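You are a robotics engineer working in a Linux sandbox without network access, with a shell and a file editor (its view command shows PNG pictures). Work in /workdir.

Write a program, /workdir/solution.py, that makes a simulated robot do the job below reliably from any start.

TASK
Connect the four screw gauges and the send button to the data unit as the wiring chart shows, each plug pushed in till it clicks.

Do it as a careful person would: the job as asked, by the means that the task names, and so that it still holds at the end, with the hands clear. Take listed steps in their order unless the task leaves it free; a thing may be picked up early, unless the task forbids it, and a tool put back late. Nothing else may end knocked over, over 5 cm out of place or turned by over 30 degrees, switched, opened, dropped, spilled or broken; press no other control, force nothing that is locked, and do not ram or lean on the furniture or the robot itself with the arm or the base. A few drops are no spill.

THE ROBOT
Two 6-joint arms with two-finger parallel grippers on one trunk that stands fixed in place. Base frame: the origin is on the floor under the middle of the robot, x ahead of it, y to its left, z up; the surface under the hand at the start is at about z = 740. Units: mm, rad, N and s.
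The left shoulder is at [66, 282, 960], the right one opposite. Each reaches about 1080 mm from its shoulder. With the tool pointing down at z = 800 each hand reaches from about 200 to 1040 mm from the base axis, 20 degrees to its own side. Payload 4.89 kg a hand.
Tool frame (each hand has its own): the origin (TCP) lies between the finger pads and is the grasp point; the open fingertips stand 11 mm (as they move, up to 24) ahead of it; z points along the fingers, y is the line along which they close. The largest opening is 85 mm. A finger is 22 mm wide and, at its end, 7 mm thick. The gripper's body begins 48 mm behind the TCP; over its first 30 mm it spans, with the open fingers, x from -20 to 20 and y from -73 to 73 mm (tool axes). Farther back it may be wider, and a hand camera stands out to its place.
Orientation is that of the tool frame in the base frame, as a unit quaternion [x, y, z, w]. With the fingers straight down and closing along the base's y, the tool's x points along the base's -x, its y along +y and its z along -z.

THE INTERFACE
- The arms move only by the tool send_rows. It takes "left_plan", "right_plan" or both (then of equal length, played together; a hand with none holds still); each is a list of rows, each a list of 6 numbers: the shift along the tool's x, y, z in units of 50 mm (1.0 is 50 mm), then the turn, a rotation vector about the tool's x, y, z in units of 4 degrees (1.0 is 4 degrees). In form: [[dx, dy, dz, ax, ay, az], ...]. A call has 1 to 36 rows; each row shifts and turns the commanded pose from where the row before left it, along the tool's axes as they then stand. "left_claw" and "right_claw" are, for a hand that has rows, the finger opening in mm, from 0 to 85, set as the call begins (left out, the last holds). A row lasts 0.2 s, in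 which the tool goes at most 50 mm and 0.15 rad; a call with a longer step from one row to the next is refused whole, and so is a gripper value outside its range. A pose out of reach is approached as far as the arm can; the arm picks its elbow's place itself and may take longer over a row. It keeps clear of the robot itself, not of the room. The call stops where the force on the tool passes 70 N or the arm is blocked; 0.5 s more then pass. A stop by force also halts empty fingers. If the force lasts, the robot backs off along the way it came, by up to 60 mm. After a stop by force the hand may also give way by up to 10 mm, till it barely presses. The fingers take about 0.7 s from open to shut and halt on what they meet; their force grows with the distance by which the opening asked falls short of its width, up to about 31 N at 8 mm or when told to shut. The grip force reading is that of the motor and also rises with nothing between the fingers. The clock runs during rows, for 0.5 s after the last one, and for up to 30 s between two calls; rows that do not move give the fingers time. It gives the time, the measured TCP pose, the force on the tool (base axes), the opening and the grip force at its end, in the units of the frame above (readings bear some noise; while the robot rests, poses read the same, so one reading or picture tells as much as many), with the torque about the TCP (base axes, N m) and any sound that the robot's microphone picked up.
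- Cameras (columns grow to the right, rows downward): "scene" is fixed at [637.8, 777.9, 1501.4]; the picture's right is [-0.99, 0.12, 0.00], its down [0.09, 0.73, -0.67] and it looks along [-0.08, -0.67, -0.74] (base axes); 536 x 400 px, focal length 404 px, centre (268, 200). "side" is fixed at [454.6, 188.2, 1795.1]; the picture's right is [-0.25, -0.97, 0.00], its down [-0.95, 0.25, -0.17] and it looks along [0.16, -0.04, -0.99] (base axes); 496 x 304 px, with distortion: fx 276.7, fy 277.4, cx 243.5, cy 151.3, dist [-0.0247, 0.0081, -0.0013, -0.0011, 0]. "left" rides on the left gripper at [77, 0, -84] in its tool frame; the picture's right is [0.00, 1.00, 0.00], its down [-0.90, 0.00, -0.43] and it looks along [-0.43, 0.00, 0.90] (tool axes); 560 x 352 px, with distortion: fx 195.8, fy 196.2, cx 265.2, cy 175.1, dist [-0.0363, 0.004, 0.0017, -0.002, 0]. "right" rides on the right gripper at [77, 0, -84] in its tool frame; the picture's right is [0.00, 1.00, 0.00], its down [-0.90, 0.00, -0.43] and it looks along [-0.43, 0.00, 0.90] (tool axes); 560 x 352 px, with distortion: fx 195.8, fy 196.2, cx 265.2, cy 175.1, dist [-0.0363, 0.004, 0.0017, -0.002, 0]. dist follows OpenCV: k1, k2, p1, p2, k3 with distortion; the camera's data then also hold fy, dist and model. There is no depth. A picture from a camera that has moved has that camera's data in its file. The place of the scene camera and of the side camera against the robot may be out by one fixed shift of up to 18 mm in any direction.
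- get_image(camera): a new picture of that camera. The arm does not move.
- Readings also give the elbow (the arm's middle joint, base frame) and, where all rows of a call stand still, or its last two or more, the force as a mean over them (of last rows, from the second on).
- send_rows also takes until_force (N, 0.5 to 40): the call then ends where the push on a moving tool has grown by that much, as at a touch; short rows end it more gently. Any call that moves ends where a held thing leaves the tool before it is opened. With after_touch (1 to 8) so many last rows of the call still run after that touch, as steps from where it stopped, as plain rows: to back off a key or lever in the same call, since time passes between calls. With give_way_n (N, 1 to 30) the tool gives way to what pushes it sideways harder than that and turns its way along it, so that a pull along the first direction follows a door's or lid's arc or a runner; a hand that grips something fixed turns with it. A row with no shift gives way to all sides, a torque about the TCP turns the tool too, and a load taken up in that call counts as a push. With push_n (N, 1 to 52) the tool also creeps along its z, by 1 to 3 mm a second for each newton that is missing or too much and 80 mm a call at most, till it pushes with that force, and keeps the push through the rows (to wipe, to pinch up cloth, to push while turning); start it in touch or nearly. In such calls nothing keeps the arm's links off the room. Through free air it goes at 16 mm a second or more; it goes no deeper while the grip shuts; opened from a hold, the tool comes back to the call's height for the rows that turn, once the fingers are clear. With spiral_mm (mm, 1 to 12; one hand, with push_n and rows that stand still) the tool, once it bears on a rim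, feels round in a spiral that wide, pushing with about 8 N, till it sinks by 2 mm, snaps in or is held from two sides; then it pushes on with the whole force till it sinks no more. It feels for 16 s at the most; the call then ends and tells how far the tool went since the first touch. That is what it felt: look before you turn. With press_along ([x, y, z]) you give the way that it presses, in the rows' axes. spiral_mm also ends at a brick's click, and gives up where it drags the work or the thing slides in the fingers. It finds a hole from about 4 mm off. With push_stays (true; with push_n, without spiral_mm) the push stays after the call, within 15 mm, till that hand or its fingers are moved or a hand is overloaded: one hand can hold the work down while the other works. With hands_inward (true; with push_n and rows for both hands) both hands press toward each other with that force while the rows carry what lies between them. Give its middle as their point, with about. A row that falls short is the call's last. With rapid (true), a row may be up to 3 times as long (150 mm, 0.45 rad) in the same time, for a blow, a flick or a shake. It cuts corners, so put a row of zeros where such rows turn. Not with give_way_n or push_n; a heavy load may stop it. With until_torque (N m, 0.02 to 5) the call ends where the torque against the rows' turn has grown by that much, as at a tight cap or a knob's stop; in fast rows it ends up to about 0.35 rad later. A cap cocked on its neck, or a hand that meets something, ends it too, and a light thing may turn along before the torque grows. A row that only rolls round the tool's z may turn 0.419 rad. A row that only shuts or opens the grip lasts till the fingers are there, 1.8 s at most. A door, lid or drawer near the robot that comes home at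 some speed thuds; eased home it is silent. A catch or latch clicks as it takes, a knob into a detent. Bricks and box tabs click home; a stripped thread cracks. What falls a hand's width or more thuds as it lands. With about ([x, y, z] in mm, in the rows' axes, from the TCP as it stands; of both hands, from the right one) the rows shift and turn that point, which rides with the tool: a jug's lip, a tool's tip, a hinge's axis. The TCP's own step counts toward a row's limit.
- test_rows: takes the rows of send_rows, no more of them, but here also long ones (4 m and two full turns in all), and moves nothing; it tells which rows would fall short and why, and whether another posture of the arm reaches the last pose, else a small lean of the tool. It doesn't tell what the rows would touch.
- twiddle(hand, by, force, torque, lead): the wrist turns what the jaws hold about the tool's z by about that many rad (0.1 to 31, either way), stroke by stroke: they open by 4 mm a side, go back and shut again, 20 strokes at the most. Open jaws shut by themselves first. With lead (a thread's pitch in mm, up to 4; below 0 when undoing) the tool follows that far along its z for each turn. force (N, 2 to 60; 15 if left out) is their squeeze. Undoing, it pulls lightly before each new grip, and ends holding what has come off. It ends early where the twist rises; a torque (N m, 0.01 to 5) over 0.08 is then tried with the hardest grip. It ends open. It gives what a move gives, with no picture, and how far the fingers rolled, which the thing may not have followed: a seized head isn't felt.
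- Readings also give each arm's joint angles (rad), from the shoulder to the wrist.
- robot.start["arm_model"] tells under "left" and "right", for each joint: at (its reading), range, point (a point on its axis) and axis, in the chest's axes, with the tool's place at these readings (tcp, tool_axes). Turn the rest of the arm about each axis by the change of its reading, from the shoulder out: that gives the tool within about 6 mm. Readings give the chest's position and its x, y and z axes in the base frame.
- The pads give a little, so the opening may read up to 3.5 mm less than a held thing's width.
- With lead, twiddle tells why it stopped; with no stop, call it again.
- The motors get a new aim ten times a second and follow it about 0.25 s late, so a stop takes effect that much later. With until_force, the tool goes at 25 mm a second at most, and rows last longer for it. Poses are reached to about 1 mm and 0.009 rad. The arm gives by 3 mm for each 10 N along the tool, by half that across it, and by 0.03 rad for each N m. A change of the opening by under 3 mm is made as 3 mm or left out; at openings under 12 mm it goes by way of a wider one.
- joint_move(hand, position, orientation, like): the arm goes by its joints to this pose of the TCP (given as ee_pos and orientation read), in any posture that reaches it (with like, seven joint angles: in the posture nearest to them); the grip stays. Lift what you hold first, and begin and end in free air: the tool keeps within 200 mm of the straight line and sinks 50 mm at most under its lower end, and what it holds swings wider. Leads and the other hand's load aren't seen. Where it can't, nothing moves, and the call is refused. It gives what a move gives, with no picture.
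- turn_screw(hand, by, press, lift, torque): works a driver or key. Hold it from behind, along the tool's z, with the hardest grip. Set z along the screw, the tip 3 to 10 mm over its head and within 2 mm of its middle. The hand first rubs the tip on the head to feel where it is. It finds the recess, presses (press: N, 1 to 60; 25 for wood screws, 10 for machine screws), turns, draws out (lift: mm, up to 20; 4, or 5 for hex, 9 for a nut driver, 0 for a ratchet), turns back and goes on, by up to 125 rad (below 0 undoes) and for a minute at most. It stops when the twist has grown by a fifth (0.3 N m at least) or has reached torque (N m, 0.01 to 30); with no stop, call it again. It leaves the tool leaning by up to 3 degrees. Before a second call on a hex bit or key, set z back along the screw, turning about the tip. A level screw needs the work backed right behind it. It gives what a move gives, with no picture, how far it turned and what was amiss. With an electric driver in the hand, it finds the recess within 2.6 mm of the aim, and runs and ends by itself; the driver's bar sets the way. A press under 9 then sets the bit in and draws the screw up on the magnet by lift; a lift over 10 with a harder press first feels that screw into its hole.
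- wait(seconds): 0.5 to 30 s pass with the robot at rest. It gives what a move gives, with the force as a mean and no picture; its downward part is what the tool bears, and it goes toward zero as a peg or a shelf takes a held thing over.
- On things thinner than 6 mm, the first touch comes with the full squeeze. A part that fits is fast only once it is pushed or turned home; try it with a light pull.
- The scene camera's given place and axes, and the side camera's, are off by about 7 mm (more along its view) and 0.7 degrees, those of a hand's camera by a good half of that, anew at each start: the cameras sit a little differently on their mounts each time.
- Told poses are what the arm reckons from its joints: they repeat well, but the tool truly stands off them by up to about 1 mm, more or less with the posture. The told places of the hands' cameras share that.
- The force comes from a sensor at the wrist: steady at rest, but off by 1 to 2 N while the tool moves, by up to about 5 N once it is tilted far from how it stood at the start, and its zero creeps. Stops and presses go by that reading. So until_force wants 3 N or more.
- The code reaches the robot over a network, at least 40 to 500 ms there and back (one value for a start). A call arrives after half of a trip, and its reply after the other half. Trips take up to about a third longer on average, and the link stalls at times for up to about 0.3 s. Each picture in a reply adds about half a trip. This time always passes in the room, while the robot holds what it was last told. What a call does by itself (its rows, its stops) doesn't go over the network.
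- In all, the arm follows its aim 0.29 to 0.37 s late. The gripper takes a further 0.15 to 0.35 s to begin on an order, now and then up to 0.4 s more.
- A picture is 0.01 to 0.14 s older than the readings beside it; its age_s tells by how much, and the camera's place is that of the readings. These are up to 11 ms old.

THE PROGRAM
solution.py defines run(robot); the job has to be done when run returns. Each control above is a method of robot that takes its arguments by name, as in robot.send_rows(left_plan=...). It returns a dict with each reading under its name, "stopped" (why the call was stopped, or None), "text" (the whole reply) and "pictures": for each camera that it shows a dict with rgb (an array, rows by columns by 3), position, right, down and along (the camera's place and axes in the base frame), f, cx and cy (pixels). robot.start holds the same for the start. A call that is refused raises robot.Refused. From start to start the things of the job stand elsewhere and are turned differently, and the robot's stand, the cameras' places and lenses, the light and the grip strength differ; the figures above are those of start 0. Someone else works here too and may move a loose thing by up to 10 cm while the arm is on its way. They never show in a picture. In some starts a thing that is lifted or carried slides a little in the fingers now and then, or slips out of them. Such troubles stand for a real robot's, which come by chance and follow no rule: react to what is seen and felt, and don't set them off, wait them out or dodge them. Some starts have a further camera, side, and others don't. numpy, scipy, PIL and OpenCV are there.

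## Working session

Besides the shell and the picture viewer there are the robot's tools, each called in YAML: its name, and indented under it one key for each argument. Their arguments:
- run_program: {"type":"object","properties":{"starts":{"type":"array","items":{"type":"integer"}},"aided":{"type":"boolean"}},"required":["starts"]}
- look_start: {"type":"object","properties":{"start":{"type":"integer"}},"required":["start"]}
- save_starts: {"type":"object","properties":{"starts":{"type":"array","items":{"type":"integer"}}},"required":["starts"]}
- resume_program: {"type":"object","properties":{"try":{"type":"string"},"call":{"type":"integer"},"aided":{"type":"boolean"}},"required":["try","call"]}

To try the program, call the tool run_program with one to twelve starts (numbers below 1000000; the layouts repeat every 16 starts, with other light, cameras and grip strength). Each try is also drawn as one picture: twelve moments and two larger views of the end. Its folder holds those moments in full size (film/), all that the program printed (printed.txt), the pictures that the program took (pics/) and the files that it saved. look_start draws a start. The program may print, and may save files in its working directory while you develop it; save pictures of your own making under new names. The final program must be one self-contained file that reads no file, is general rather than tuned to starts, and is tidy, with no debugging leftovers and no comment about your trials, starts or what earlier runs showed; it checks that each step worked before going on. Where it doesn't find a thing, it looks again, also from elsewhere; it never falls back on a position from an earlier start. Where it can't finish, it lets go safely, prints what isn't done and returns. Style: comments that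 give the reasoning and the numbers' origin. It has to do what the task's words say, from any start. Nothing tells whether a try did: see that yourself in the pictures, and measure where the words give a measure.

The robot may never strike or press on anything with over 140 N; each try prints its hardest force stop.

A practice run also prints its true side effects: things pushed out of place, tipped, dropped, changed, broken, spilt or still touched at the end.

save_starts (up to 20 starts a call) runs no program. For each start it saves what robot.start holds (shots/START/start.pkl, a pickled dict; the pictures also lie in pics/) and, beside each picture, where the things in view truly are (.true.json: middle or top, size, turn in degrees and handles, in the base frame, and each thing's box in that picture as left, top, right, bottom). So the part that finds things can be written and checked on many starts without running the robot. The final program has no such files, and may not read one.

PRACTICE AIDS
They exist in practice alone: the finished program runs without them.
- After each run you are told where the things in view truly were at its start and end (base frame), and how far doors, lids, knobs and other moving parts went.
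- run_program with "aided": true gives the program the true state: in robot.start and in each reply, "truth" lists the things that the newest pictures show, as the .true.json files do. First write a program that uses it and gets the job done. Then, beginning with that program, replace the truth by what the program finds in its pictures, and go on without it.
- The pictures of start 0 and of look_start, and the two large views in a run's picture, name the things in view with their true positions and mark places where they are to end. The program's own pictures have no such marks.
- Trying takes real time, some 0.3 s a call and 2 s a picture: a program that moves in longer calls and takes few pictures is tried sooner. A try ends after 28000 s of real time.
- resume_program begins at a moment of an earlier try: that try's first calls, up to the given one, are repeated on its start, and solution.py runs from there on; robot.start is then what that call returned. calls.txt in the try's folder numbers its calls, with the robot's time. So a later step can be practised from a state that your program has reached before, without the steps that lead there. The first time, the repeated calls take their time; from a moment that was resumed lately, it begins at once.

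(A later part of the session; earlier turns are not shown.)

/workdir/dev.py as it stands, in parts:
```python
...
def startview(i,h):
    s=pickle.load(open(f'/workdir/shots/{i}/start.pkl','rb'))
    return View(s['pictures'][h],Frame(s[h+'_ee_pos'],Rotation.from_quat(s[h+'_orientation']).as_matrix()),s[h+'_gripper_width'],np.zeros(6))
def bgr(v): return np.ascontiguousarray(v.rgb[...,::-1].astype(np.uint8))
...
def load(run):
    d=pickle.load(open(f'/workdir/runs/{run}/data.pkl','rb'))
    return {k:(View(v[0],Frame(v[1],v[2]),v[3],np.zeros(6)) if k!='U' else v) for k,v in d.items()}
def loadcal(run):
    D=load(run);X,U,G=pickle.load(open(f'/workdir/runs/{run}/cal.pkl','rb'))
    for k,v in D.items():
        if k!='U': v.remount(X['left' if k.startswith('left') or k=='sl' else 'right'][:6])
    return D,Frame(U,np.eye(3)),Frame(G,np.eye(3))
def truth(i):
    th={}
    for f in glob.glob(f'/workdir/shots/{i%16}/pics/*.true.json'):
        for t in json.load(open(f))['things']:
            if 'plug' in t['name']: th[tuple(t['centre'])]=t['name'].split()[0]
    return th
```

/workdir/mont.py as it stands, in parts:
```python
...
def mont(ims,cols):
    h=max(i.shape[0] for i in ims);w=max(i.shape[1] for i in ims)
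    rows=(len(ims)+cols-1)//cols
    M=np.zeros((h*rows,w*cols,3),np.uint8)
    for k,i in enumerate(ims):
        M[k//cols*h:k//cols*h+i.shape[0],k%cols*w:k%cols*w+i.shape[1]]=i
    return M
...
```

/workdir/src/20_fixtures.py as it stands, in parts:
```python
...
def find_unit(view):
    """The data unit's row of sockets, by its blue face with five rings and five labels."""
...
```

```bash
cd /workdir && cat src/30_chart.py src/40_plugs.py src/50_robot.py
```

```text
# ---------------------------------------------------------------------------
# Reading the wiring chart
# ---------------------------------------------------------------------------
# The chart is an A3 sheet leaning back on a stand. Each of its five lines holds a name,
# a drawn lead and a blue box with the unit's socket; places are mm from the sheet's middle.
CHART_HEIGHT, CHART_LEAN = 206.0, 30.0
CHART_LINES = 78.0 - 48.0 * np.arange(5)
CHART_NAME, CHART_PLUG, CHART_PORT = 131.0, -96.0, -152.0
# The inks of the drawn leads, as a share of the paper's red, green and blue.
INKS = {"red": (0.85, 0.25, 0.27), "blue": (0.27, 0.45, 0.9), "yellow": (1.0, 0.85, 0.22),
        "white": (1.03, 1.03, 1.06), "black": (0.2, 0.2, 0.22)}
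COLOURS = tuple(INKS)


def find_chart(view, unit):
    """The sheet's frame, by its column of blue boxes on light paper, and the match's score."""
    light = [(0, y, z) for y in (-185, -152, -119, 0, 131) for z in CHART_LINES - 24]
    light += [(0, y, z) for y in (-202, 200) for z in CHART_LINES]
    light += [(0, y, z + dz) for y in (-45, 10) for z in CHART_LINES for dz in (-13, 13)]
    light += [(0, y, z) for y in (-190, -95, 0, 95, 190) for z in (106, 143)]
    dark = [(0, y, z + dz) for y in (-189, -116) for z in CHART_LINES for dz in (-11, 0, 11)]
    dark += [(0, y, z + dz) for y in (-175, -129) for z in CHART_LINES for dz in (-13, 13)]
    points = np.array(light + dark, float) @ turn("y", CHART_LEAN).T
    pattern = np.r_[np.ones(len(light)), np.zeros(len(dark))]
    grey = view.rgb.min(axis=2)
    pose = np.append(unit.to_base([300, 0, CHART_HEIGHT - SOCKET_HEIGHT]), unit.yaw)
    for blur, spans, steps in ((1.5, (180, 400, 0, 40), (8, 8, 1, 5)), (0.8, (12, 12, 4, 6), (2, 2, 2, 1.5))):
        image = view.without_hand(cv2.GaussianBlur(grey, (0, 0), blur))
        score, pose = search_pattern(view, image, points, pattern, around(pose, spans, steps))
    return score, Frame(pose[:3], turn("z", pose[3]) @ turn("y", CHART_LEAN))


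def cut_out(view, frame, y, z, half_width, half_height, scale):
    """An upright grey picture of a piece of a flat face, at scale mm a pixel."""
    across = np.arange(-int(half_width / scale), int(half_width / scale) + 1) * scale
    down = np.arange(-int(half_height / scale), int(half_height / scale) + 1) * scale
    points = frame.to_base(grid(0, y - across, z - down)[0].transpose(1, 0, 2))
    patch = view.sample(view.without_hand(view.rgb[..., 1]), points)
    if np.isnan(patch).any():
        raise Trouble("a piece of lettering is out of view")
    return patch


def match_lettering(labels, view, chart, column, half_width, sizes, sign):
    """For each label the chart's line that bears the same lettering in that column."""
    scores = np.zeros((len(labels), len(CHART_LINES)))
    for (i, label), (j, z), size in itertools.product(enumerate(labels), enumerate(CHART_LINES), sizes):
        box = sign * cut_out(view, chart, column, z, half_width, 22, 0.5 * size)
        if box.shape[0] >= label.shape[0] and box.shape[1] >= label.shape[1]:
            fit = cv2.matchTemplate(box, cv2.GaussianBlur(label, (0, 0), 1.0), cv2.TM_CCOEFF_NORMED)
            scores[i, j] = max(scores[i, j], fit.max())
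    _, lines = linear_sum_assignment(-scores)
    if (scores.argmax(axis=1) != lines).any() or scores.max(axis=1).min() < 0.5:
        raise Trouble("the chart's lettering does not match the labels clearly")
    return lines


def read_chart(view, chart, gauge_labels, unit_labels):
    """The wiring as a list of (colour, row name, index of the socket in that row).

    The chart's words are compared with the labels on the gauges and on the unit, which are
    set in the same type, about 2.2 and 1.6 to 2 times smaller.
    """
    spot = grid(0, [-4, 0, 4], [-3, 0, 3]).reshape(-1, 3)
    inks = [view.sample(view.rgb, chart.to_base(spot + [0, CHART_PLUG, z])).mean(axis=0)
            / view.sample(view.rgb, chart.to_base(spot + [0, -20, z - 24])).mean(axis=0) for z in CHART_LINES]
    misfit = np.linalg.norm(np.array(inks)[:, None] - np.array(list(INKS.values())), axis=2)
    if not np.isfinite(misfit).all() or len(set(misfit.argmin(axis=1))) < len(COLOURS):
        raise Trouble("the colours on the chart are unclear")
    colours = [COLOURS[k] for k in misfit.argmin(axis=1)]
    names = match_lettering(gauge_labels, view, chart, CHART_NAME, 64, np.arange(2.0, 2.45, 0.05), 1)
    ports = match_lettering(unit_labels, view, chart, CHART_PORT, 42, np.arange(1.4, 2.15, 0.05), -1)
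    return ([(colours[line], "gauges", index) for index, line in enumerate(names)]
            + [(colours[line], "unit", index) for index, line in enumerate(ports)])


def gauge_labels(view, row):
    return [cut_out(view, row, y, 25, 24, 6, 0.5) for y in GAUGE_SOCKETS[:, 1]]


def unit_labels(view, row):
    return [cut_out(view, row, y, 31, 10, 9.5, 0.5) for y in UNIT_SOCKETS[:, 1]]


# ---------------------------------------------------------------------------
# Finding plugs
# ---------------------------------------------------------------------------
# A plug's frame has its origin in the middle of the body and x along the pin.
PLUG_HALF = np.array([14.0, 8.0, 8.0])
CORD_EXIT = 27.0                     # the sleeve ends this far behind the body's middle
PIN = {colour: 14.0 if colour == "black" else 10.0 for colour in COLOURS}


def circle(x, radius):
    angles = np.arange(10) * np.pi / 5
    return np.column_stack([np.full(10, x), radius * np.cos(angles), radius * np.sin(angles)])


# Convex pieces of a plug: the body with its rounded corners, the sleeve, the cord's first bit.
PLUG_PIECES = (np.concatenate([grid(*[[-h, h] for h in PLUG_HALF - 1.5 * (1 - np.eye(3)[k])]).reshape(-1, 3)
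                               for k in range(3)]),
               np.concatenate([circle(-14, 5.0), circle(-CORD_EXIT, 3.0)]),
               np.concatenate([circle(-CORD_EXIT, 2.3), circle(-34, 2.3)]))


def ramp(value, low, high):
    return np.clip((value - low) / (high - low), 0, 1)


def colour_maps(view, unit):
    """For each lead's colour, how far each pixel shows it (0 to 1; NaN on the hand).

    Exposure and colour cast change from picture to picture, so colours are taken as shares
    of the bench's colour: red 1.5/0.5/0.5, blue 0.6/0.8/1.5, yellow 1.8/1.5/0.5, white 1.4
    to 1.9 in all three, black 0.5.
    """
    bench = unit.to_base(grid(np.arange(-260, -20, 8), np.arange(-300, 600, 8), -SOCKET_HEIGHT))
    seen = view.sample(view.without_hand(view.rgb), bench).reshape(-1, 3)
    seen = seen[np.isfinite(seen).all(axis=1)]
    if len(seen) < 50:
        raise Trouble("the bench is out of view")
    share = view.rgb / np.maximum(np.median(seen, axis=0), 1)
    r, g, b = np.moveaxis(share, 2, 0)
    high, low = share.max(axis=2), share.min(axis=2)
    # White and black are told by brightness, against the bench's own light and shade nearby.
    shade = cv2.medianBlur(np.clip(g * 100, 80, 130).astype(np.uint8), 71) / 100
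    neutral = 1 - ramp((high - low) / (high + 0.1), 0.25, 0.4)
    maps = {"red": ramp((r - np.maximum(g, b)) / (high + 0.15), 0.15, 0.5),
            "blue": ramp((b - np.maximum(r, g)) / (high + 0.15), 0.12, 0.36) * ramp(b, 0.55, 0.8),
            "yellow": ramp((np.minimum(r, g) - b) / (high + 0.15), 0.15, 0.5),
            "white": ramp(low / shade, 1.03, 1.3) * neutral,
            "black": (1 - ramp(high / shade, 0.55, 0.8)) * neutral}
    hand = view.hand_mask() > 0
    return {colour: np.where(hand, np.nan, image).astype(np.float32) for colour, image in maps.items()}


def inside(outline, pixels):
    """How far (px) pixels lie inside the convex outline of some projected points."""
    sides = ConvexHull(outline, qhull_options="QJ").equations
    return -(pixels @ sides[:, :2].T + sides[:, 2]).max(axis=1)


def silhouette(view, frame, pixels, pieces=PLUG_PIECES):
    """How far a plug in that frame covers each pixel, with the lens's soft edge."""
    depth = np.max([inside(view.project(frame.to_base(piece)), pixels) for piece in pieces], axis=0)
    return 0.5 + 0.5 * np.tanh(depth / 1.1)


class Sighting:
    """The pixels round one supposed plug, to which its pose is fitted."""

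    def __init__(self, view, maps, colour, middle, reach=36.0):
        self.view = view
        box = view.project(middle + grid([-reach, reach], [-reach, reach], [-10, 10]).reshape(-1, 3))
        size = view.rgb.shape[1::-1]
        low, high = np.clip(box.min(axis=0), 0, size).astype(int), np.clip(box.max(axis=0), 0, size).astype(int)
        pixels = grid(np.arange(low[0], high[0]), np.arange(low[1], high[1])).reshape(-1, 2)
        ray = middle - view.camera.origin
        pixels = pixels[np.linalg.norm(pixels - view.project(middle), axis=1)
                        < 1.15 * reach * view.focal[0] / (ray @ view.camera.axes[:, 2])]
        columns, rows = pixels.T.astype(int)
        self.shown = maps[colour][rows, columns]
        # Shadows pass for black, so black does not count as something that hides a plug.
        self.foreign = np.max([maps[c][rows, columns] for c in COLOURS if c not in (colour, "black")], axis=0)
        seen = np.isfinite(self.shown)
        self.pixels, self.shown, self.foreign = pixels[seen], self.shown[seen], self.foreign[seen]

    def misfit(self, frame):
        # Where another lead shows, the plug may well lie under it.
        return (silhouette(self.view, frame, self.pixels) - self.shown) * (1 - self.foreign)

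    def fit(self, pose, start, spread):
        """The values near start for which the frame pose(values) fits best."""
        start = np.array(start, float)
        return least_squares(lambda x: np.r_[self.misfit(pose(x)), (x - start) / spread], start,
                             x_scale=spread, diff_step=None, max_nfev=25, ftol=1e-4).x

    def quality(self, frame):
        """The overlap (0 to 1) of the body with the colour on it and closely round it."""
        depth = inside(self.view.project(frame.to_base(PLUG_PIECES[0])), self.pixels)
        per_mm = self.view.focal[0] / self.view.camera.to_local(frame.origin)[2]
        weight = (depth > -6 * per_mm) * (1 - self.foreign)
        model = silhouette(self.view, frame, self.pixels)
        either = max((weight * np.maximum(model, self.shown)).sum(), 300 * per_mm ** 2)
        return (weight * np.minimum(model, self.shown)).sum() / either


class Plug:
    """A loose plug as seen on the bench."""

    def __init__(self, colour, frame, quality=1.0, distance=0.0):
        self.colour, self.frame, self.quality, self.distance = colour, frame, quality, distance


def lying(x, y, yaw, bench):
    return Frame([x, y, bench + PLUG_HALF[2]], turn("z", yaw))


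def fit_lying_plug(view, maps, colour, middle, bench, headings):
    """The plug that lies near middle, tried from each of the rough headings."""
    sighting = Sighting(view, maps, colour, middle)
    if len(sighting.pixels) < 100:
        return Plug(colour, lying(*middle[:2], 0, bench), 0.0)

    def cost(values):
        return (sighting.misfit(lying(*values, bench)) ** 2).sum()

    starts = sorted(([*middle[:2], heading] for heading in headings), key=cost)
    # The body alone looks the same from both ends; only the sleeve tells them apart.
    opposite = [start for start in starts if np.cos(np.radians(start[2] - starts[0][2])) < -0.8]
    fits = [sighting.fit(lambda v: lying(*v, bench), start, [10, 10, 40]) for start in starts[:1] + opposite[:1]]
    frame = lying(*min(fits, key=cost), bench)
    return Plug(colour, frame, sighting.quality(frame), np.linalg.norm(frame.origin - view.camera.origin))


# The part of the bench that is searched, in the unit's frame; the bench ends 290 mm before the unit.
BENCH_GRID = grid(np.arange(-300, 120, 2.0), np.arange(-440, 780, 2.0), 0)[:, :, 0]


def find_plugs(view, maps, unit, free):
    """The plugs that lie where free(points) holds: patches of colour thicker than a cord."""
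    bench = unit.origin[2] - SOCKET_HEIGHT
    points = unit.to_base(BENCH_GRID + [0, 0, PLUG_HALF[2] - SOCKET_HEIGHT])
    usable = free(points) & (np.linalg.norm(points - view.camera.origin, axis=-1) < 470)
    disc = (np.hypot(*np.mgrid[-5:6, -5:6]) < 4.6).astype(np.float32)
    plugs = []
    for colour in COLOURS:
        top = np.nan_to_num(view.sample(maps[colour], points))
        thickness = cv2.GaussianBlur(cv2.filter2D(top, -1, disc / disc.sum()), (0, 0), 1.5)
        peaks = (thickness == ndimage.maximum_filter(thickness, 15)) & (thickness > 0.42) & usable
        # Anything that fills 44 mm square is bigger than a plug.
        peaks &= cv2.blur(top, (22, 22)) < 0.62
        for middle in points[peaks][np.argsort(-thickness[peaks])[:6]]:
            plugs.append(fit_lying_plug(view, maps, colour, middle, bench, range(0, 360, 20)))
    return plugs


# ---------------------------------------------------------------------------
# Moving and looking
# ---------------------------------------------------------------------------
ROW_MM, ROW_DEGREES = 50.0, 4.0      # the units of a row
STILL = [0.0] * 6


class Trouble(Exception):
    """A step did not work out; the text says which."""


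class Arms:
    """The two arms, driven by poses in the base frame."""

    def __init__(self, robot):
        self.robot = robot
        self.state = robot.start
        self.mount = {hand: np.zeros(6) for hand in HANDS}

    def tool(self, hand):
        return Frame(self.state[hand + "_ee_pos"],
                     Rotation.from_quat(self.state[hand + "_orientation"]).as_matrix())

    def opening(self, hand):
        return self.state[hand + "_gripper_width"]

    def force(self, hand):
        return np.array(self.state.get(hand + "_mean force", self.state[hand + "_wrist_force"]))

    def send(self, **orders):
        self.state = self.robot.send_rows(**orders)
        return self.state["stopped"]

    def plan(self, hand, path, step=45.0):
        """Rows along straight lines through the poses of path."""
        rows, here = [], self.tool(hand)
        for goal in path:
            shift = goal.origin - here.origin
            spin = Rotation.from_matrix(here.axes.T @ goal.axes).as_rotvec()
            count = int(max(np.linalg.norm(shift) / step, np.linalg.norm(spin) / 0.14)) + 1
            for k in range(count):
                axes = here.axes @ Rotation.from_rotvec(spin * k / count).as_matrix()
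                rows.append([float(value) / count for value in
                             np.r_[shift @ axes / ROW_MM, np.degrees(spin) / ROW_DEGREES]])
            here = goal
        return rows

    def move(self, paths, openings=None, step=45.0):
        """Take one or both hands through free air; paths holds a list of poses for each."""
        plans = {hand: self.plan(hand, path, step) for hand, path in paths.items()}
        # One still row at the end lets the arm settle before a picture is taken.
        length = max(map(len, plans.values())) + 1
        claws = {hand + "_claw": width for hand, width in (openings or {}).items()}
        for first in range(0, length, 36):
            part = {hand + "_plan": (rows + [STILL] * length)[first:min(first + 36, length)]
                    for hand, rows in plans.items()}
            stopped = self.send(**part, **claws)
            if stopped:
                raise Trouble("a move was stopped: " + stopped)

    def look(self, hand):
        picture = self.robot.get_image(camera=hand)["pictures"][hand]
        return View(picture, self.tool(hand), self.opening(hand), self.mount[hand])


CAMERA_IN_TOOL = np.array([77.0, 0.0, -84.0])


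def aim_camera(target, distance, axes, sight=12.0):
    """The tool pose that shows target at that distance, sight degrees off the fingers' direction.

    The fingertips appear 39 degrees off that direction, so smaller angles are in clear view.
    """
    ray = axes @ np.array([-np.sin(np.radians(sight)), 0.0, np.cos(np.radians(sight))])
    return Frame(target - distance * ray - axes @ CAMERA_IN_TOOL, axes)
```

```bash
cd /workdir && cat dev.py collect.py t_cal.py t_plug.py mont.py; nproc; free -g
```

```text
import glob,json,pickle,cv2,time,sys,numpy as np
np.set_printoptions(precision=2,suppress=True,linewidth=200)
for _f in sorted(glob.glob('/workdir/src/*.py')): exec(compile(open(_f).read(),_f,'exec'))
from mont import mont
def startview(i,h):
    s=pickle.load(open(f'/workdir/shots/{i}/start.pkl','rb'))
    return View(s['pictures'][h],Frame(s[h+'_ee_pos'],Rotation.from_quat(s[h+'_orientation']).as_matrix()),s[h+'_gripper_width'],np.zeros(6))
def bgr(v): return np.ascontiguousarray(v.rgb[...,::-1].astype(np.uint8))
def dots(im,uv,c=(0,0,255),r=1):
    for u in np.reshape(uv,(-1,2)): cv2.circle(im,tuple(np.round(u*16).astype(int)),int(r*16),c,-1,cv2.LINE_AA,4)
def load(run):
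    d=pickle.load(open(f'/workdir/runs/{run}/data.pkl','rb'))
    return {k:(View(v[0],Frame(v[1],v[2]),v[3],np.zeros(6)) if k!='U' else v) for k,v in d.items()}
def loadcal(run):
    D=load(run);X,U,G=pickle.load(open(f'/workdir/runs/{run}/cal.pkl','rb'))
    for k,v in D.items():
        if k!='U': v.remount(X['left' if k.startswith('left') or k=='sl' else 'right'][:6])
    return D,Frame(U,np.eye(3)),Frame(G,np.eye(3))
def truth(i):
    th={}
    for f in glob.glob(f'/workdir/shots/{i%16}/pics/*.true.json'):
        for t in json.load(open(f))['things']:
            if 'plug' in t['name']: th[tuple(t['centre'])]=t['name'].split()[0]
    return th


def run(robot):
    import pickle
    A=Arms(robot); out={}
    def keep(name,h):
        p=robot.get_image(camera=h)['pictures'][h]
        out[name]=(p,A.tool(h).origin,A.tool(h).axes,A.opening(h))
        return View(p,A.tool(h),A.opening(h),np.zeros(6))
    A.move({'right':[Frame([480,-60,1050],tool_axes(0,30))],'left':[Frame([500,450,1050],tool_axes(0,30))]})
    s,U=find_unit(keep('over','right')); print(s,U.origin,U.yaw)
    G=Frame(U.to_base([0,331,0]),U.axes)
    out['U']=U.origin
    A.move({'right':[Frame(U.to_base([-110,-50,330]),tool_axes(0,58))]}); keep('chart','right')
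    for k,(yaw,pitch,roll,d) in enumerate([(0,55,0,260),(35,25,0,240),(0,15,0,220),(-35,25,0,240),(0,35,-30,220),(0,40,0,190)]):
        A.move({'right':[aim_camera(U.to_base([0,-10,0]),d,tool_axes(yaw,pitch,roll),18)],
                'left':[aim_camera(G.to_base([0,20,0]),d+20,tool_axes(-yaw if k!=3 else 20,pitch,-roll),18)]} if k!=3 else
               {'right':[aim_camera(U.to_base([0,-10,0]),d,tool_axes(yaw,pitch,roll),18)],
                'left':[aim_camera(G.to_base([0,20,0]),d+20,tool_axes(-35,pitch,0),18)]})
        if k==1:
            pass
        keep(f'right{k}','right'); keep(f'left{k}','left')
    A.move({'right':[aim_camera(U.to_base([0,-10,0]),240,tool_axes(35,25),18)],'left':[aim_camera(G.to_base([0,20,0]),260,tool_axes(35,25),18)]}); keep('left6','left')
    A.move({'right':[Frame(U.to_base([-110,-70,170]),tool_axes(0,0))],'left':[Frame(G.to_base([-110,40,170]),tool_axes(0,0))]})
    keep('sr','right'); keep('sl','left')
    pickle.dump(out,open('data.pkl','wb'))
from dev import *
def bundle(views,rows,free=False):
    S=[UNIT_SOCKETS,GAUGE_SOCKETS]
    x=np.r_[np.zeros(6),rows[0].origin,rows[0].yaw,1,rows[1].origin,rows[1].yaw,1]
    x0=x.copy()
    def unpack(x): return [Frame(x[6+5*k:9+5*k],turn('z',x[9+5*k])*[1,x[10+5*k] if free else 1,1]) for k in (0,1)]
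    for slack in (14,5):
        rows=unpack(x);obs=[]
        for v in views:
            v.remount(x[:6])
            for k in (0,1):
                f=spot_sockets(v,rows[k],S[k],slack)
                if f: obs.append((v,k,list(f),np.array(list(f.values()))))
        def res(x):
            rows=unpack(x)
            for v in views:v.remount(x[:6])
            return np.concatenate([(v.project(rows[k].to_base(S[k][i]))-uv).ravel() for v,k,i,uv in obs]+[0.3*(x-x0)/np.r_[[5]*3,[.01]*3,20,20,20,5,.1,20,20,20,5,.1]])
        r=least_squares(res,x,loss='soft_l1',f_scale=.5,x_scale='jac');x=r.x
    e=r.fun[:-16];cov=np.linalg.inv(r.jac.T@r.jac)*e.var()
    return x,e,np.sqrt(np.diag(cov)),obs
if __name__=='__main__':
  for run in sys.argv[1:]:
    D=load(run);U=Frame(D['U'],np.eye(3))
    s,G=find_gauges(D['left5'],U);print(run,'U',U.origin,'G',round(s,2),G.origin,G.yaw)
    for h in HANDS:
        vs=[v for k,v in D.items() if k.startswith(h)]
        for free in (1,0):
            x,e,sd,obs=bundle(vs,[U,G],free)
            print(' ',h,x[:3],np.degrees(x[3:6]),x[6:10],x[10]*44,x[11:15],x[15]*70,len(e)//2,'rms %.2f'%e.std())
        print('     sd',sd[:3],np.degrees(sd[3:6]),sd[6:9],sd[11:14])
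        if run.endswith('t0') and h=='left':
            ims=[]
            for v in vs:
                F=Frame(x[11:14],turn('z',x[14]))
                ims.append(np.nan_to_num(v.sample(v.rgb,F.to_base(grid(0,np.arange(460,-140,-.5)*-1+0,np.arange(45,-20,-.5))[0].transpose(1,0,2)[:,::-1])))[...,::-1].astype(np.uint8))
            cv2.imwrite('v/a.png',np.vstack(ims))
from dev import *
ims=[]
for r in (0,5,13,15):
    D,U,G=loadcal(f'009_start{r}');T=truth(r)
    for k in ('sr','sl'):
        v=D[k];t=time.time();m=colour_maps(v,U)
        free=lambda P:(U.to_local(P)[...,0]<-8)
        P=find_plugs(v,m,U,free);o=[]
        for p in P:
            c=p.frame.to_base([0 if p.colour=='black' else -2,0,0])
            e=min([c-np.array(k) for k,n in T.items() if n==p.colour],key=np.linalg.norm)
            o.append(f'{p.colour[:3]} q{p.quality:.2f} e({e[0]:.1f},{e[1]:.1f}) {p.frame.yaw:.0f}')
        print(r,k,round(time.time()-t,1),' | '.join(o))
        if r in(5,13):
            im=np.zeros_like(v.rgb)
            for c,col in zip(COLOURS,[(0,0,255),(255,80,0),(0,255,255),(255,255,255),(0,140,0)]): im+=np.nan_to_num(m[c])[...,None]*col
            ims.append(cv2.resize(im.clip(0,255).astype(np.uint8)[:260],None,fx=1.6,fy=1.6))
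cv2.imwrite('v/a.png',mont(ims,2))
import sys,cv2,numpy as np
def mont(ims,cols):
    h=max(i.shape[0] for i in ims);w=max(i.shape[1] for i in ims)
    rows=(len(ims)+cols-1)//cols
    M=np.zeros((h*rows,w*cols,3),np.uint8)
    for k,i in enumerate(ims):
        M[k//cols*h:k//cols*h+i.shape[0],k%cols*w:k%cols*w+i.shape[1]]=i
    return M
if __name__=='__main__':
    out=sys.argv[1];cols=int(sys.argv[2]);sc=float(sys.argv[3])
    ims=[]
    for f in sys.argv[4:]:
        i=cv2.imread(f); i=cv2.resize(i,None,fx=sc,fy=sc,interpolation=cv2.INTER_CUBIC if sc>=1 else cv2.INTER_AREA)
        cv2.putText(i,f[-26:],(3,12),0,0.4,(0,255,255),1)
        ims.append(i)
    cv2.imwrite(out,mont(ims,cols))
2
               total        used        free      shared  buff/cache   available
Mem:               3           0           3           0           0           3
Swap:              0           0           0
```

```bash
cd /workdir && ls shots/0/pics runs/009_start5 runs/009_start5/pics | head -80; python3 -c "
import json
d=json.load(open('shots/0/pics/000_scene.true.json'))
print(json.dumps(d)[:3000])
"
```

```text
runs/009_start5:
cal.pkl
calls.txt
data.pkl
film
film.png
pics
printed.txt
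solution.py

runs/009_start5/pics:
000_left.json
000_left.png
000_right.json
000_right.png
000_scene.json
000_scene.png
000_side.json
000_side.png
002_right.json
002_right.png
005_right.json
005_right.png
007_right.json
007_right.png
008_left.json
008_left.png
011_right.json
011_right.png
012_left.json
012_left.png
014_right.json
014_right.png
015_left.json
015_left.png
017_right.json
017_right.png
018_left.json
018_left.png
021_right.json
021_right.png
022_left.json
022_left.png
024_right.json
024_right.png
025_left.json
025_left.png
027_left.json
027_left.png
030_right.json
030_right.png
031_left.json
031_left.png

shots/0/pics:
000_left.json
000_left.png
000_left.true.json
000_right.json
000_right.png
000_right.true.json
000_scene.json
000_scene.png
000_scene.true.json
000_side.json
000_side.png
000_side.true.json
{"time_s": 0.0, "things": [{"name": "red lead", "centre": [544.0, 222.0, 743.0], "corners": [[550.0, 452.0, 748.0], [550.0, 452.0, 748.0], [539.0, -8.0, 748.0], [539.0, -8.0, 748.0]], "top_z": 748.0, "box": [270, 162, 297, 322]}, {"name": "red plug", "centre": [550.0, 476.0, 748.0], "size": [16.0, 16.0, 52.0], "yaw": -92.0, "tilt": 90, "foot_top_z": [740.0, 756.0], "box": [294, 322, 304, 348]}, {"name": "red plug", "centre": [539.0, -31.0, 748.0], "size": [16.0, 16.0, 52.0], "yaw": -81.0, "tilt": 90, "foot_top_z": [740.0, 756.0], "box": [266, 150, 273, 164]}, {"name": "blue lead", "centre": [632.0, 216.0, 743.0], "corners": [[632.0, -24.0, 748.0], [631.0, 456.0, 748.0], [631.0, 456.0, 748.0], [632.0, -24.0, 748.0]], "top_z": 748.0, "box": [235, 161, 256, 329]}, {"name": "blue plug", "centre": [631.0, 480.0, 748.0], "size": [16.0, 16.0, 52.0], "yaw": -71.0, "tilt": 90, "foot_top_z": [740.0, 756.0], "box": [252, 329, 262, 356]}, {"name": "blue plug", "centre":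 [633.0, -48.0, 748.0], "size": [16.0, 16.0, 52.0], "yaw": -81.0, "tilt": 90, "foot_top_z": [740.0, 756.0], "box": [231, 149, 238, 162]}, {"name": "yellow lead", "centre": [484.0, 170.0, 743.0], "corners": [[493.0, 340.0, 748.0], [493.0, 340.0, 748.0], [475.0, 0.0, 748.0], [475.0, 0.0, 748.0]], "top_z": 748.0, "box": [294, 162, 314, 269]}, {"name": "yellow plug", "centre": [494.0, 364.0, 748.0], "size": [16.0, 16.0, 52.0], "yaw": -111.0, "tilt": 90, "foot_top_z": [740.0, 756.0], "box": [310, 269, 320, 292]}, {"name": "yellow plug", "centre": [474.0, -23.0, 748.0], "size": [16.0, 16.0, 52.0], "yaw": -40.0, "tilt": 90, "foot_top_z": [740.0, 756.0], "box": [289, 150, 296, 164]}, {"name": "white lead", "centre": [667.0, 130.0, 743.0], "corners": [[682.0, -50.0, 748.0], [651.0, 309.0, 748.0], [651.0, 309.0, 748.0], [682.0, -50.0, 748.0]], "top_z": 748.0, "box": [216, 157, 239, 266]}, {"name": "white plug", "centre": [649.0, 333.0, 748.0], "size": [16.0, 16.0, 52.0], "yaw": -74.0, "tilt": 90, "foot_top_z": [740.0, 756.0], "box": [236, 265, 246, 287]}, {"name": "white plug", "centre": [684.0, -73.0, 748.0], "size": [16.0, 16.0, 52.0], "yaw": -78.0, "tilt": 90, "foot_top_z": [740.0, 756.0], "box": [212, 145, 219, 157]}, {"name": "black lead", "centre": [611.0, -237.0, 743.0], "corners": [[669.0, -210.0, 748.0], [584.0, -173.0, 748.0], [585.0, -264.0, 742.0], [618.0, -282.0, 742.0]], "top_z": 748.0, "box": [218, 105, 249, 125]}, {"name": "black plug", "centre": [586.0, -147.0, 748.0], "size": [16.0, 16.0, 56.0], "yaw": 62.0, "tilt": 90, "foot_top_z": [740.0, 756.0], "box": [245, 125, 251, 138]}, {"name": "wiring chart", "centre": [940.0, -89.0, 908.0], "size": [420.0, 193.0, 335.0], "yaw": -105.0, "tilt": 0, "foot_top_z": [740.0, 1075.0], "box": [2, 0, 177, 220]}]}
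```

```bash
cd /workdir && cat > t_sv.py <<'E'
from dev import *
ims=[]
for r in (0,5,13,15):
    D,U,G=loadcal(f'009_start{r}')
    for k in ('sl','sr'):
        ims.append(cv2.resize(bgr(D[k])[:290],None,fx=1.5,fy=1.5,interpolation=cv2.INTER_CUBIC))
cv2.imwrite('v/a.png',mont(ims,2))
E
python3 t_sv.py
```

```text
(no output)
```

View /workdir/v/a.png

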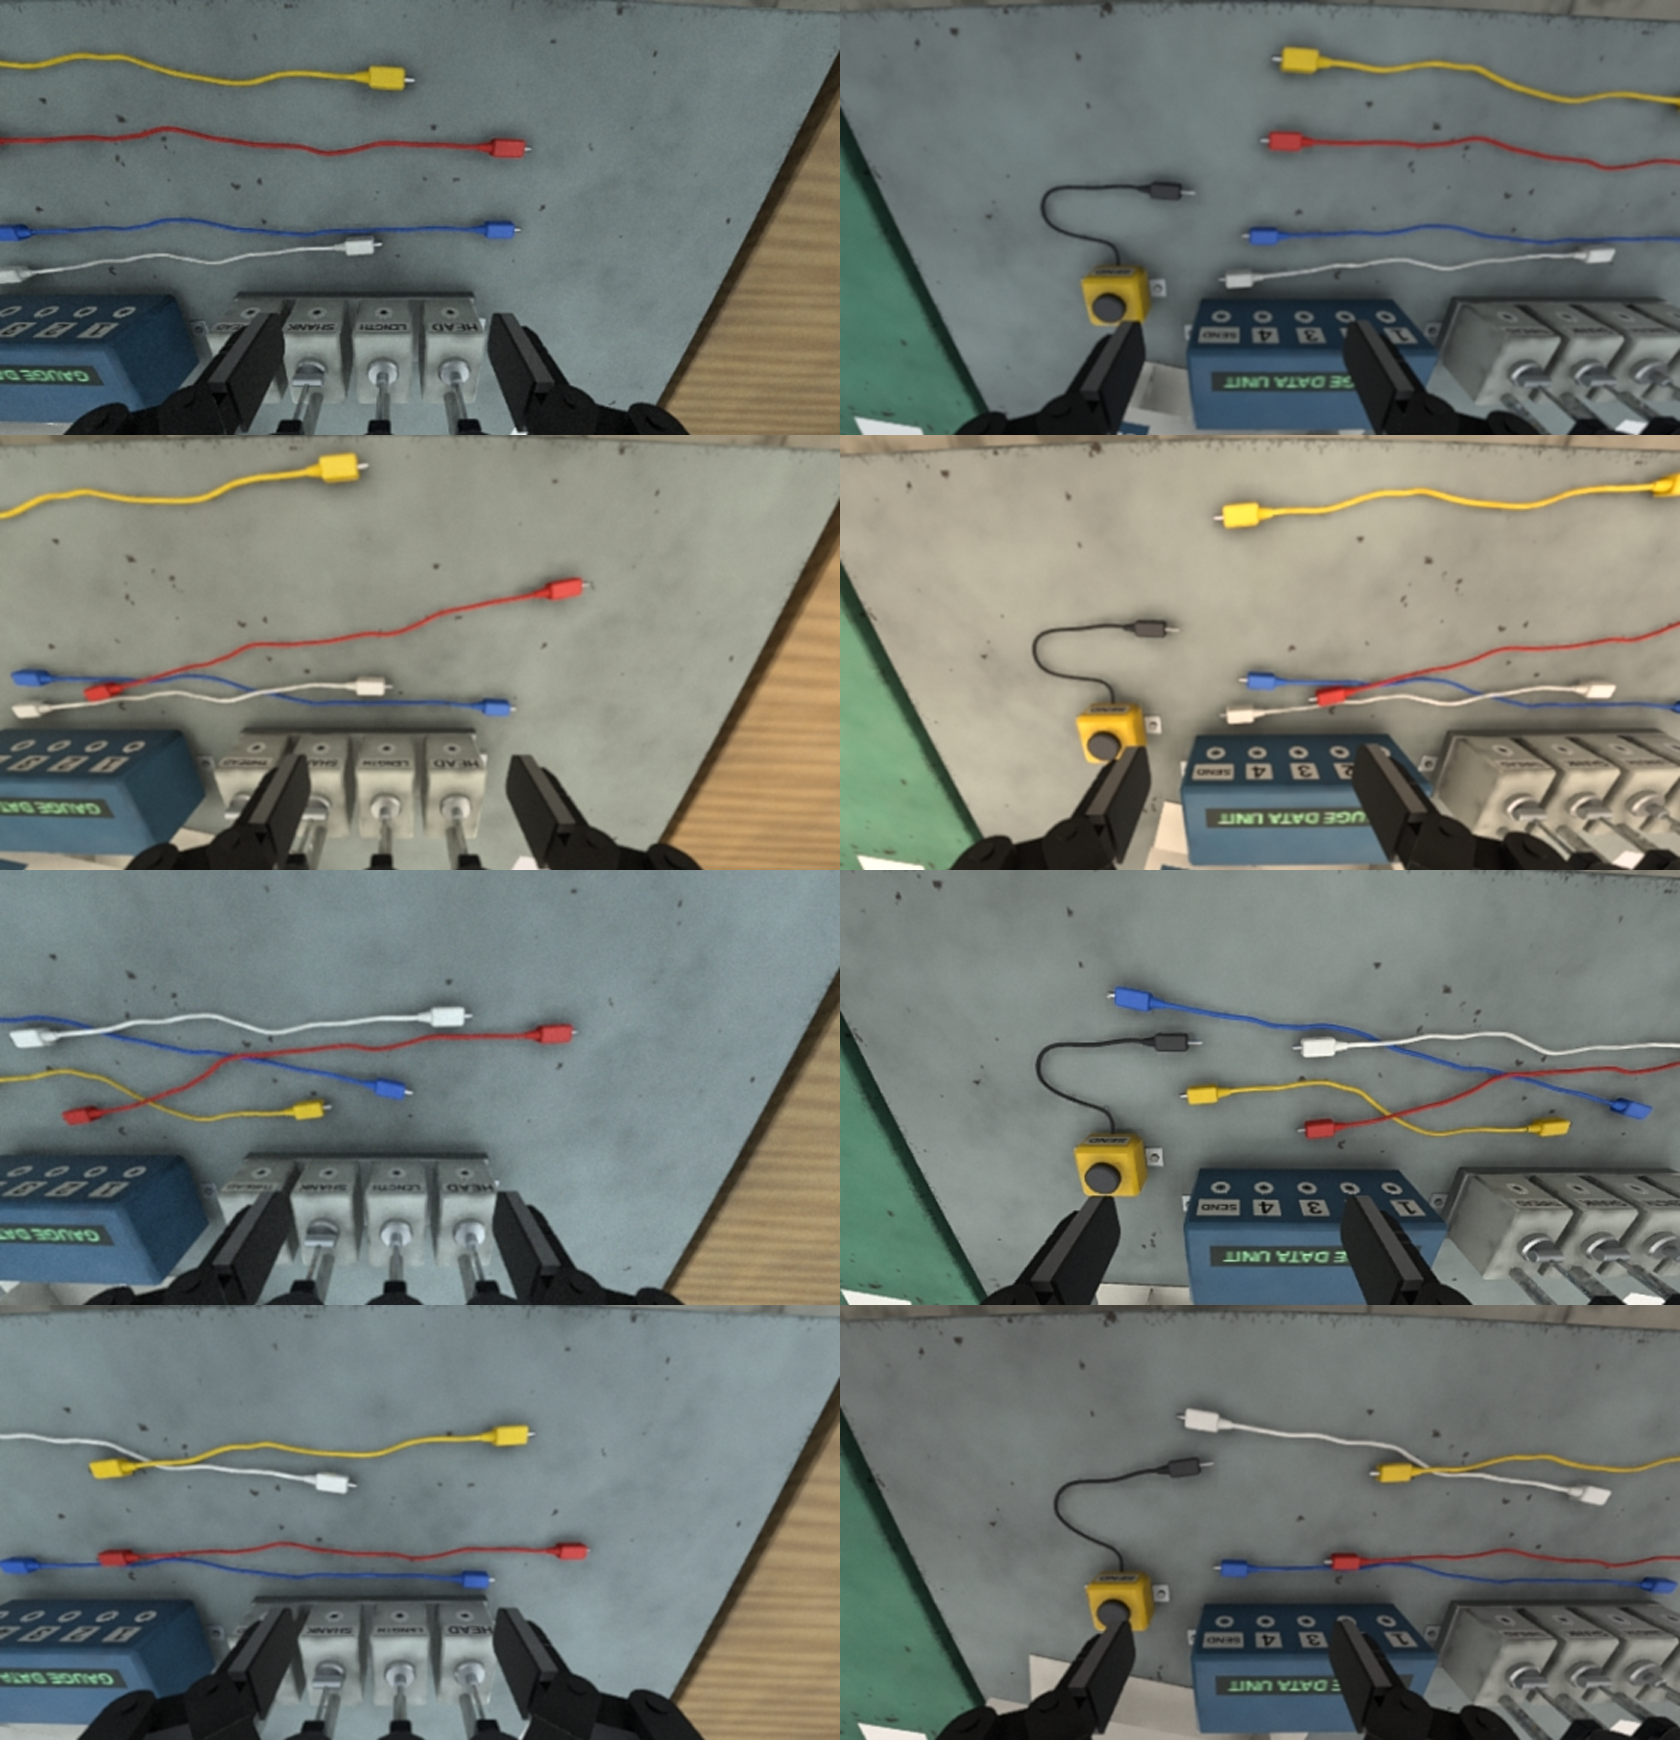

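```bash
cd /workdir && python3 -c "
import pickle,numpy as np
s=pickle.load(open('shots/0/start.pkl','rb'))
print([k for k in s])
import pprint; pprint.pprint(s['arm_model']['right'],width=200)
"; ls runs; grep -il "fall" runs/*/printed.txt; grep -h -i -m3 "fall\|reach" runs/*/printed.txt | cut -c1-400 | head -12; grep -h -i -m2 "snap" runs/*/printed.txt | cut -c1-900 | head -4
```

```text
['stopped', 'text', 't', 'left_ee_pos', 'left_orientation', 'left_wrist_force', 'left_torque', 'left_gripper_width', 'left_gripper_force', 'left_joint angles', 'left_elbow', 'right_ee_pos', 'right_orientation', 'right_wrist_force', 'right_torque', 'right_gripper_width', 'right_gripper_force', 'right_joint angles', 'right_elbow', 'chest position', 'chest axes', 'pictures', 'arm_model']
{'at': [0.31433, 0.16232, 0.0, 1.56853, 1.73172, 1.57045, 0.31486],
 'axis': [[0.0, 0.0, 1.0], [-0.3092, 0.951, 0.0], [0.0, 0.0, 0.0], [-0.3092, 0.951, 0.0], [0.3092, -0.951, 0.0], [-0.951, -0.3092, -0.0009], [0.0007, 0.0007, -1.0]],
 'point': [[60.0, -420.0, 0.0], [17.3, -288.8, 0.0], [17.3, -288.8, 0.0], [123.2, -392.1, 419.4], [491.2, -272.4, 356.9], [451.9, -151.6, 356.9], [547.1, -120.7, 257.0]],
 'range': [[-2.96706, 2.96706], [-1.65806, 1.95477], [0.0, 0.0], [0.03491, 2.86234], [-1.15192, 4.76475], [-2.96706, 2.96706], [-3.05433, 3.05433]],
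 'slides': [False, False, False, False, False, False, False],
 'tcp': [547.2, -120.6, 115.0],
 'tool_axes': [[-1.0, 0.0005, -0.0007], [0.0005, 1.0, 0.0007], [0.0007, 0.0007, -1.0]]}
002_start0
003_start0
004_start0
005_start0
006_start0
007_start0
008_start0
009_start0
009_start13
009_start15
009_start5
    43.8 [689.5, 289.3, 805.3] [-1.3, -0.6, 0.2] [([693.0, 290.0, 786.0], 87)] ['the left tool went since the first touch: [9.7, 5.9, 1.8]', 'heard: snap', 'stopped in row 3 (left hand): it sank and bears again, or is held from two sides; the commanded pose is now the measured one'] [0.15, -0.02, 0.06]
   48.8 [688.5, 289.9, 804.2] [-8.2, -1.2, 0.9] 16.0 [([693.0, 290.0, 785.0], 89), ([480.0, 5.0, 748.0], 90)] snap 
spiral 66.1 [689.5, 289.7, 805.3] [-2.2, -0.4, 0.5] 16.0 [([693.0, 290.0, 786.0], 86), ([480.0, 6.0, 748.0], 90)] snap stopped in row 3 (left hand): it sank and bears again, or 
```

```bash
cd /workdir && cat > t_lay.py <<'E'
from dev import *
for i in range(16):
    s,U=find_unit(startview(i,'right'))
    T=truth(i)
    print(i,round(s,2),U.origin[:2],' '.join(f"{n[0]+n[2]}({k[0]-U.origin[0]:.0f},{k[1]-U.origin[1]:.0f})" for k,n in sorted(T.items(),key=lambda t:(t[1],t[0][1]))))
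E
python3 t_lay.py
```

```text
0 0.89 [716.  -5.] ba(-130,-142) bu(-83,-43) bu(-85,485) rd(-177,-26) rd(-166,481) wi(-32,-68) wi(-67,338) yl(-242,-18) yl(-222,369)
1 0.86 [758. -53.] ba(-143,-133) bu(-65,-83) bu(-72,443) rd(-226,-177) rd(-153,325) wi(-113,-31) wi(-38,365) yl(-228,44) yl(-240,431)
2 0.87 [714.  52.] ba(-121,-123) bu(-33,-109) bu(-74,416) rd(-70,25) rd(-99,532) wi(-108,32) wi(-120,439) yl(-224,38) yl(-247,424)
3 0.73 [764.   50.5] ba(-124,-112) bu(-90,-68) bu(-59,458) rd(-177,-192) rd(-156,314) wi(-244,-68) wi(-114,308) yl(-216,-106) yl(-203,280)
4 0.69 [ 806.  -105.5] ba(-100,-110) bu(-55,-110) bu(-57,418) rd(-159,-122) rd(-151,384) wi(-100,4) wi(-101,410) yl(-246,-86) yl(-213,300)
5 0.87 [910.  -93.5] ba(-124,-162) bu(-67,-50) bu(-31,474) rd(-50,28) rd(-159,522) wi(-27,-72) wi(-56,334) yl(-222,-70) yl(-253,316)
6 0.85 [820.  -57.5] ba(-100,-102) bu(-43,-6) bu(-111,512) rd(-60,54) rd(-70,558) wi(-113,-16) wi(-46,380) yl(-234,24) yl(-222,412)
7 0.9 [710.  46.] ba(-130,-103) bu(-29,-6) bu(-117,505) rd(-222,-109) rd(-244,398) wi(-32,-87) wi(-100,311) yl(-186,30) yl(-203,417)
8 0.8 [860.   41.5] ba(-111,-124) bu(-163,-138) bu(-65,378) rd(-157,-24) rd(-224,480) wi(-103,10) wi(-103,410) yl(-206,114) yl(-116,492)
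9 0.93 [710.  -12.5] ba(-158,-118) bu(-41,-68) bu(-71,458) rd(-71,-142) rd(-27,350) wi(-197,-88) wi(-237,308) yl(-164,72) yl(-202,456)
10 0.79 [ 748.  -108.5] ba(-113,-122) bu(-55,-10) bu(-79,518) rd(-212,-80) rd(-228,428) wi(-157,-80) wi(-115,324) yl(-206,16) yl(-178,402)
11 0.8 [758.  -60.5] ba(-108,-86) bu(-68,-72) bu(-70,456) rd(-175,-2) rd(-165,506) wi(-213,-44) wi(-137,350) yl(-152,-74) yl(-217,306)
12 0.92 [ 754. -110.] ba(-129,-90) bu(-189,-153) bu(-65,360) rd(-210,-37) rd(-186,468) wi(-53,-40) wi(-21,366) yl(-194,105) yl(-104,483)
13 0.91 [ 872. -116.] ba(-149,-122) bu(-185,-152) bu(-91,368) rd(-62,27) rd(-145,525) wi(-146,15) wi(-160,422) yl(-99,-94) yl(-68,282)
14 0.96 [758.   -3.5] ba(-130,-142) bu(-81,-52) bu(-39,472) rd(-196,-170) rd(-246,334) wi(-43,58) wi(-137,450) yl(-240,18) yl(-208,404)
15 0.79 [760.   86.5] ba(-154,-116) bu(-46,-68) bu(-25,458) rd(-54,56) rd(-60,562) wi(-195,-96) wi(-133,306) yl(-151,90) yl(-176,476)
```

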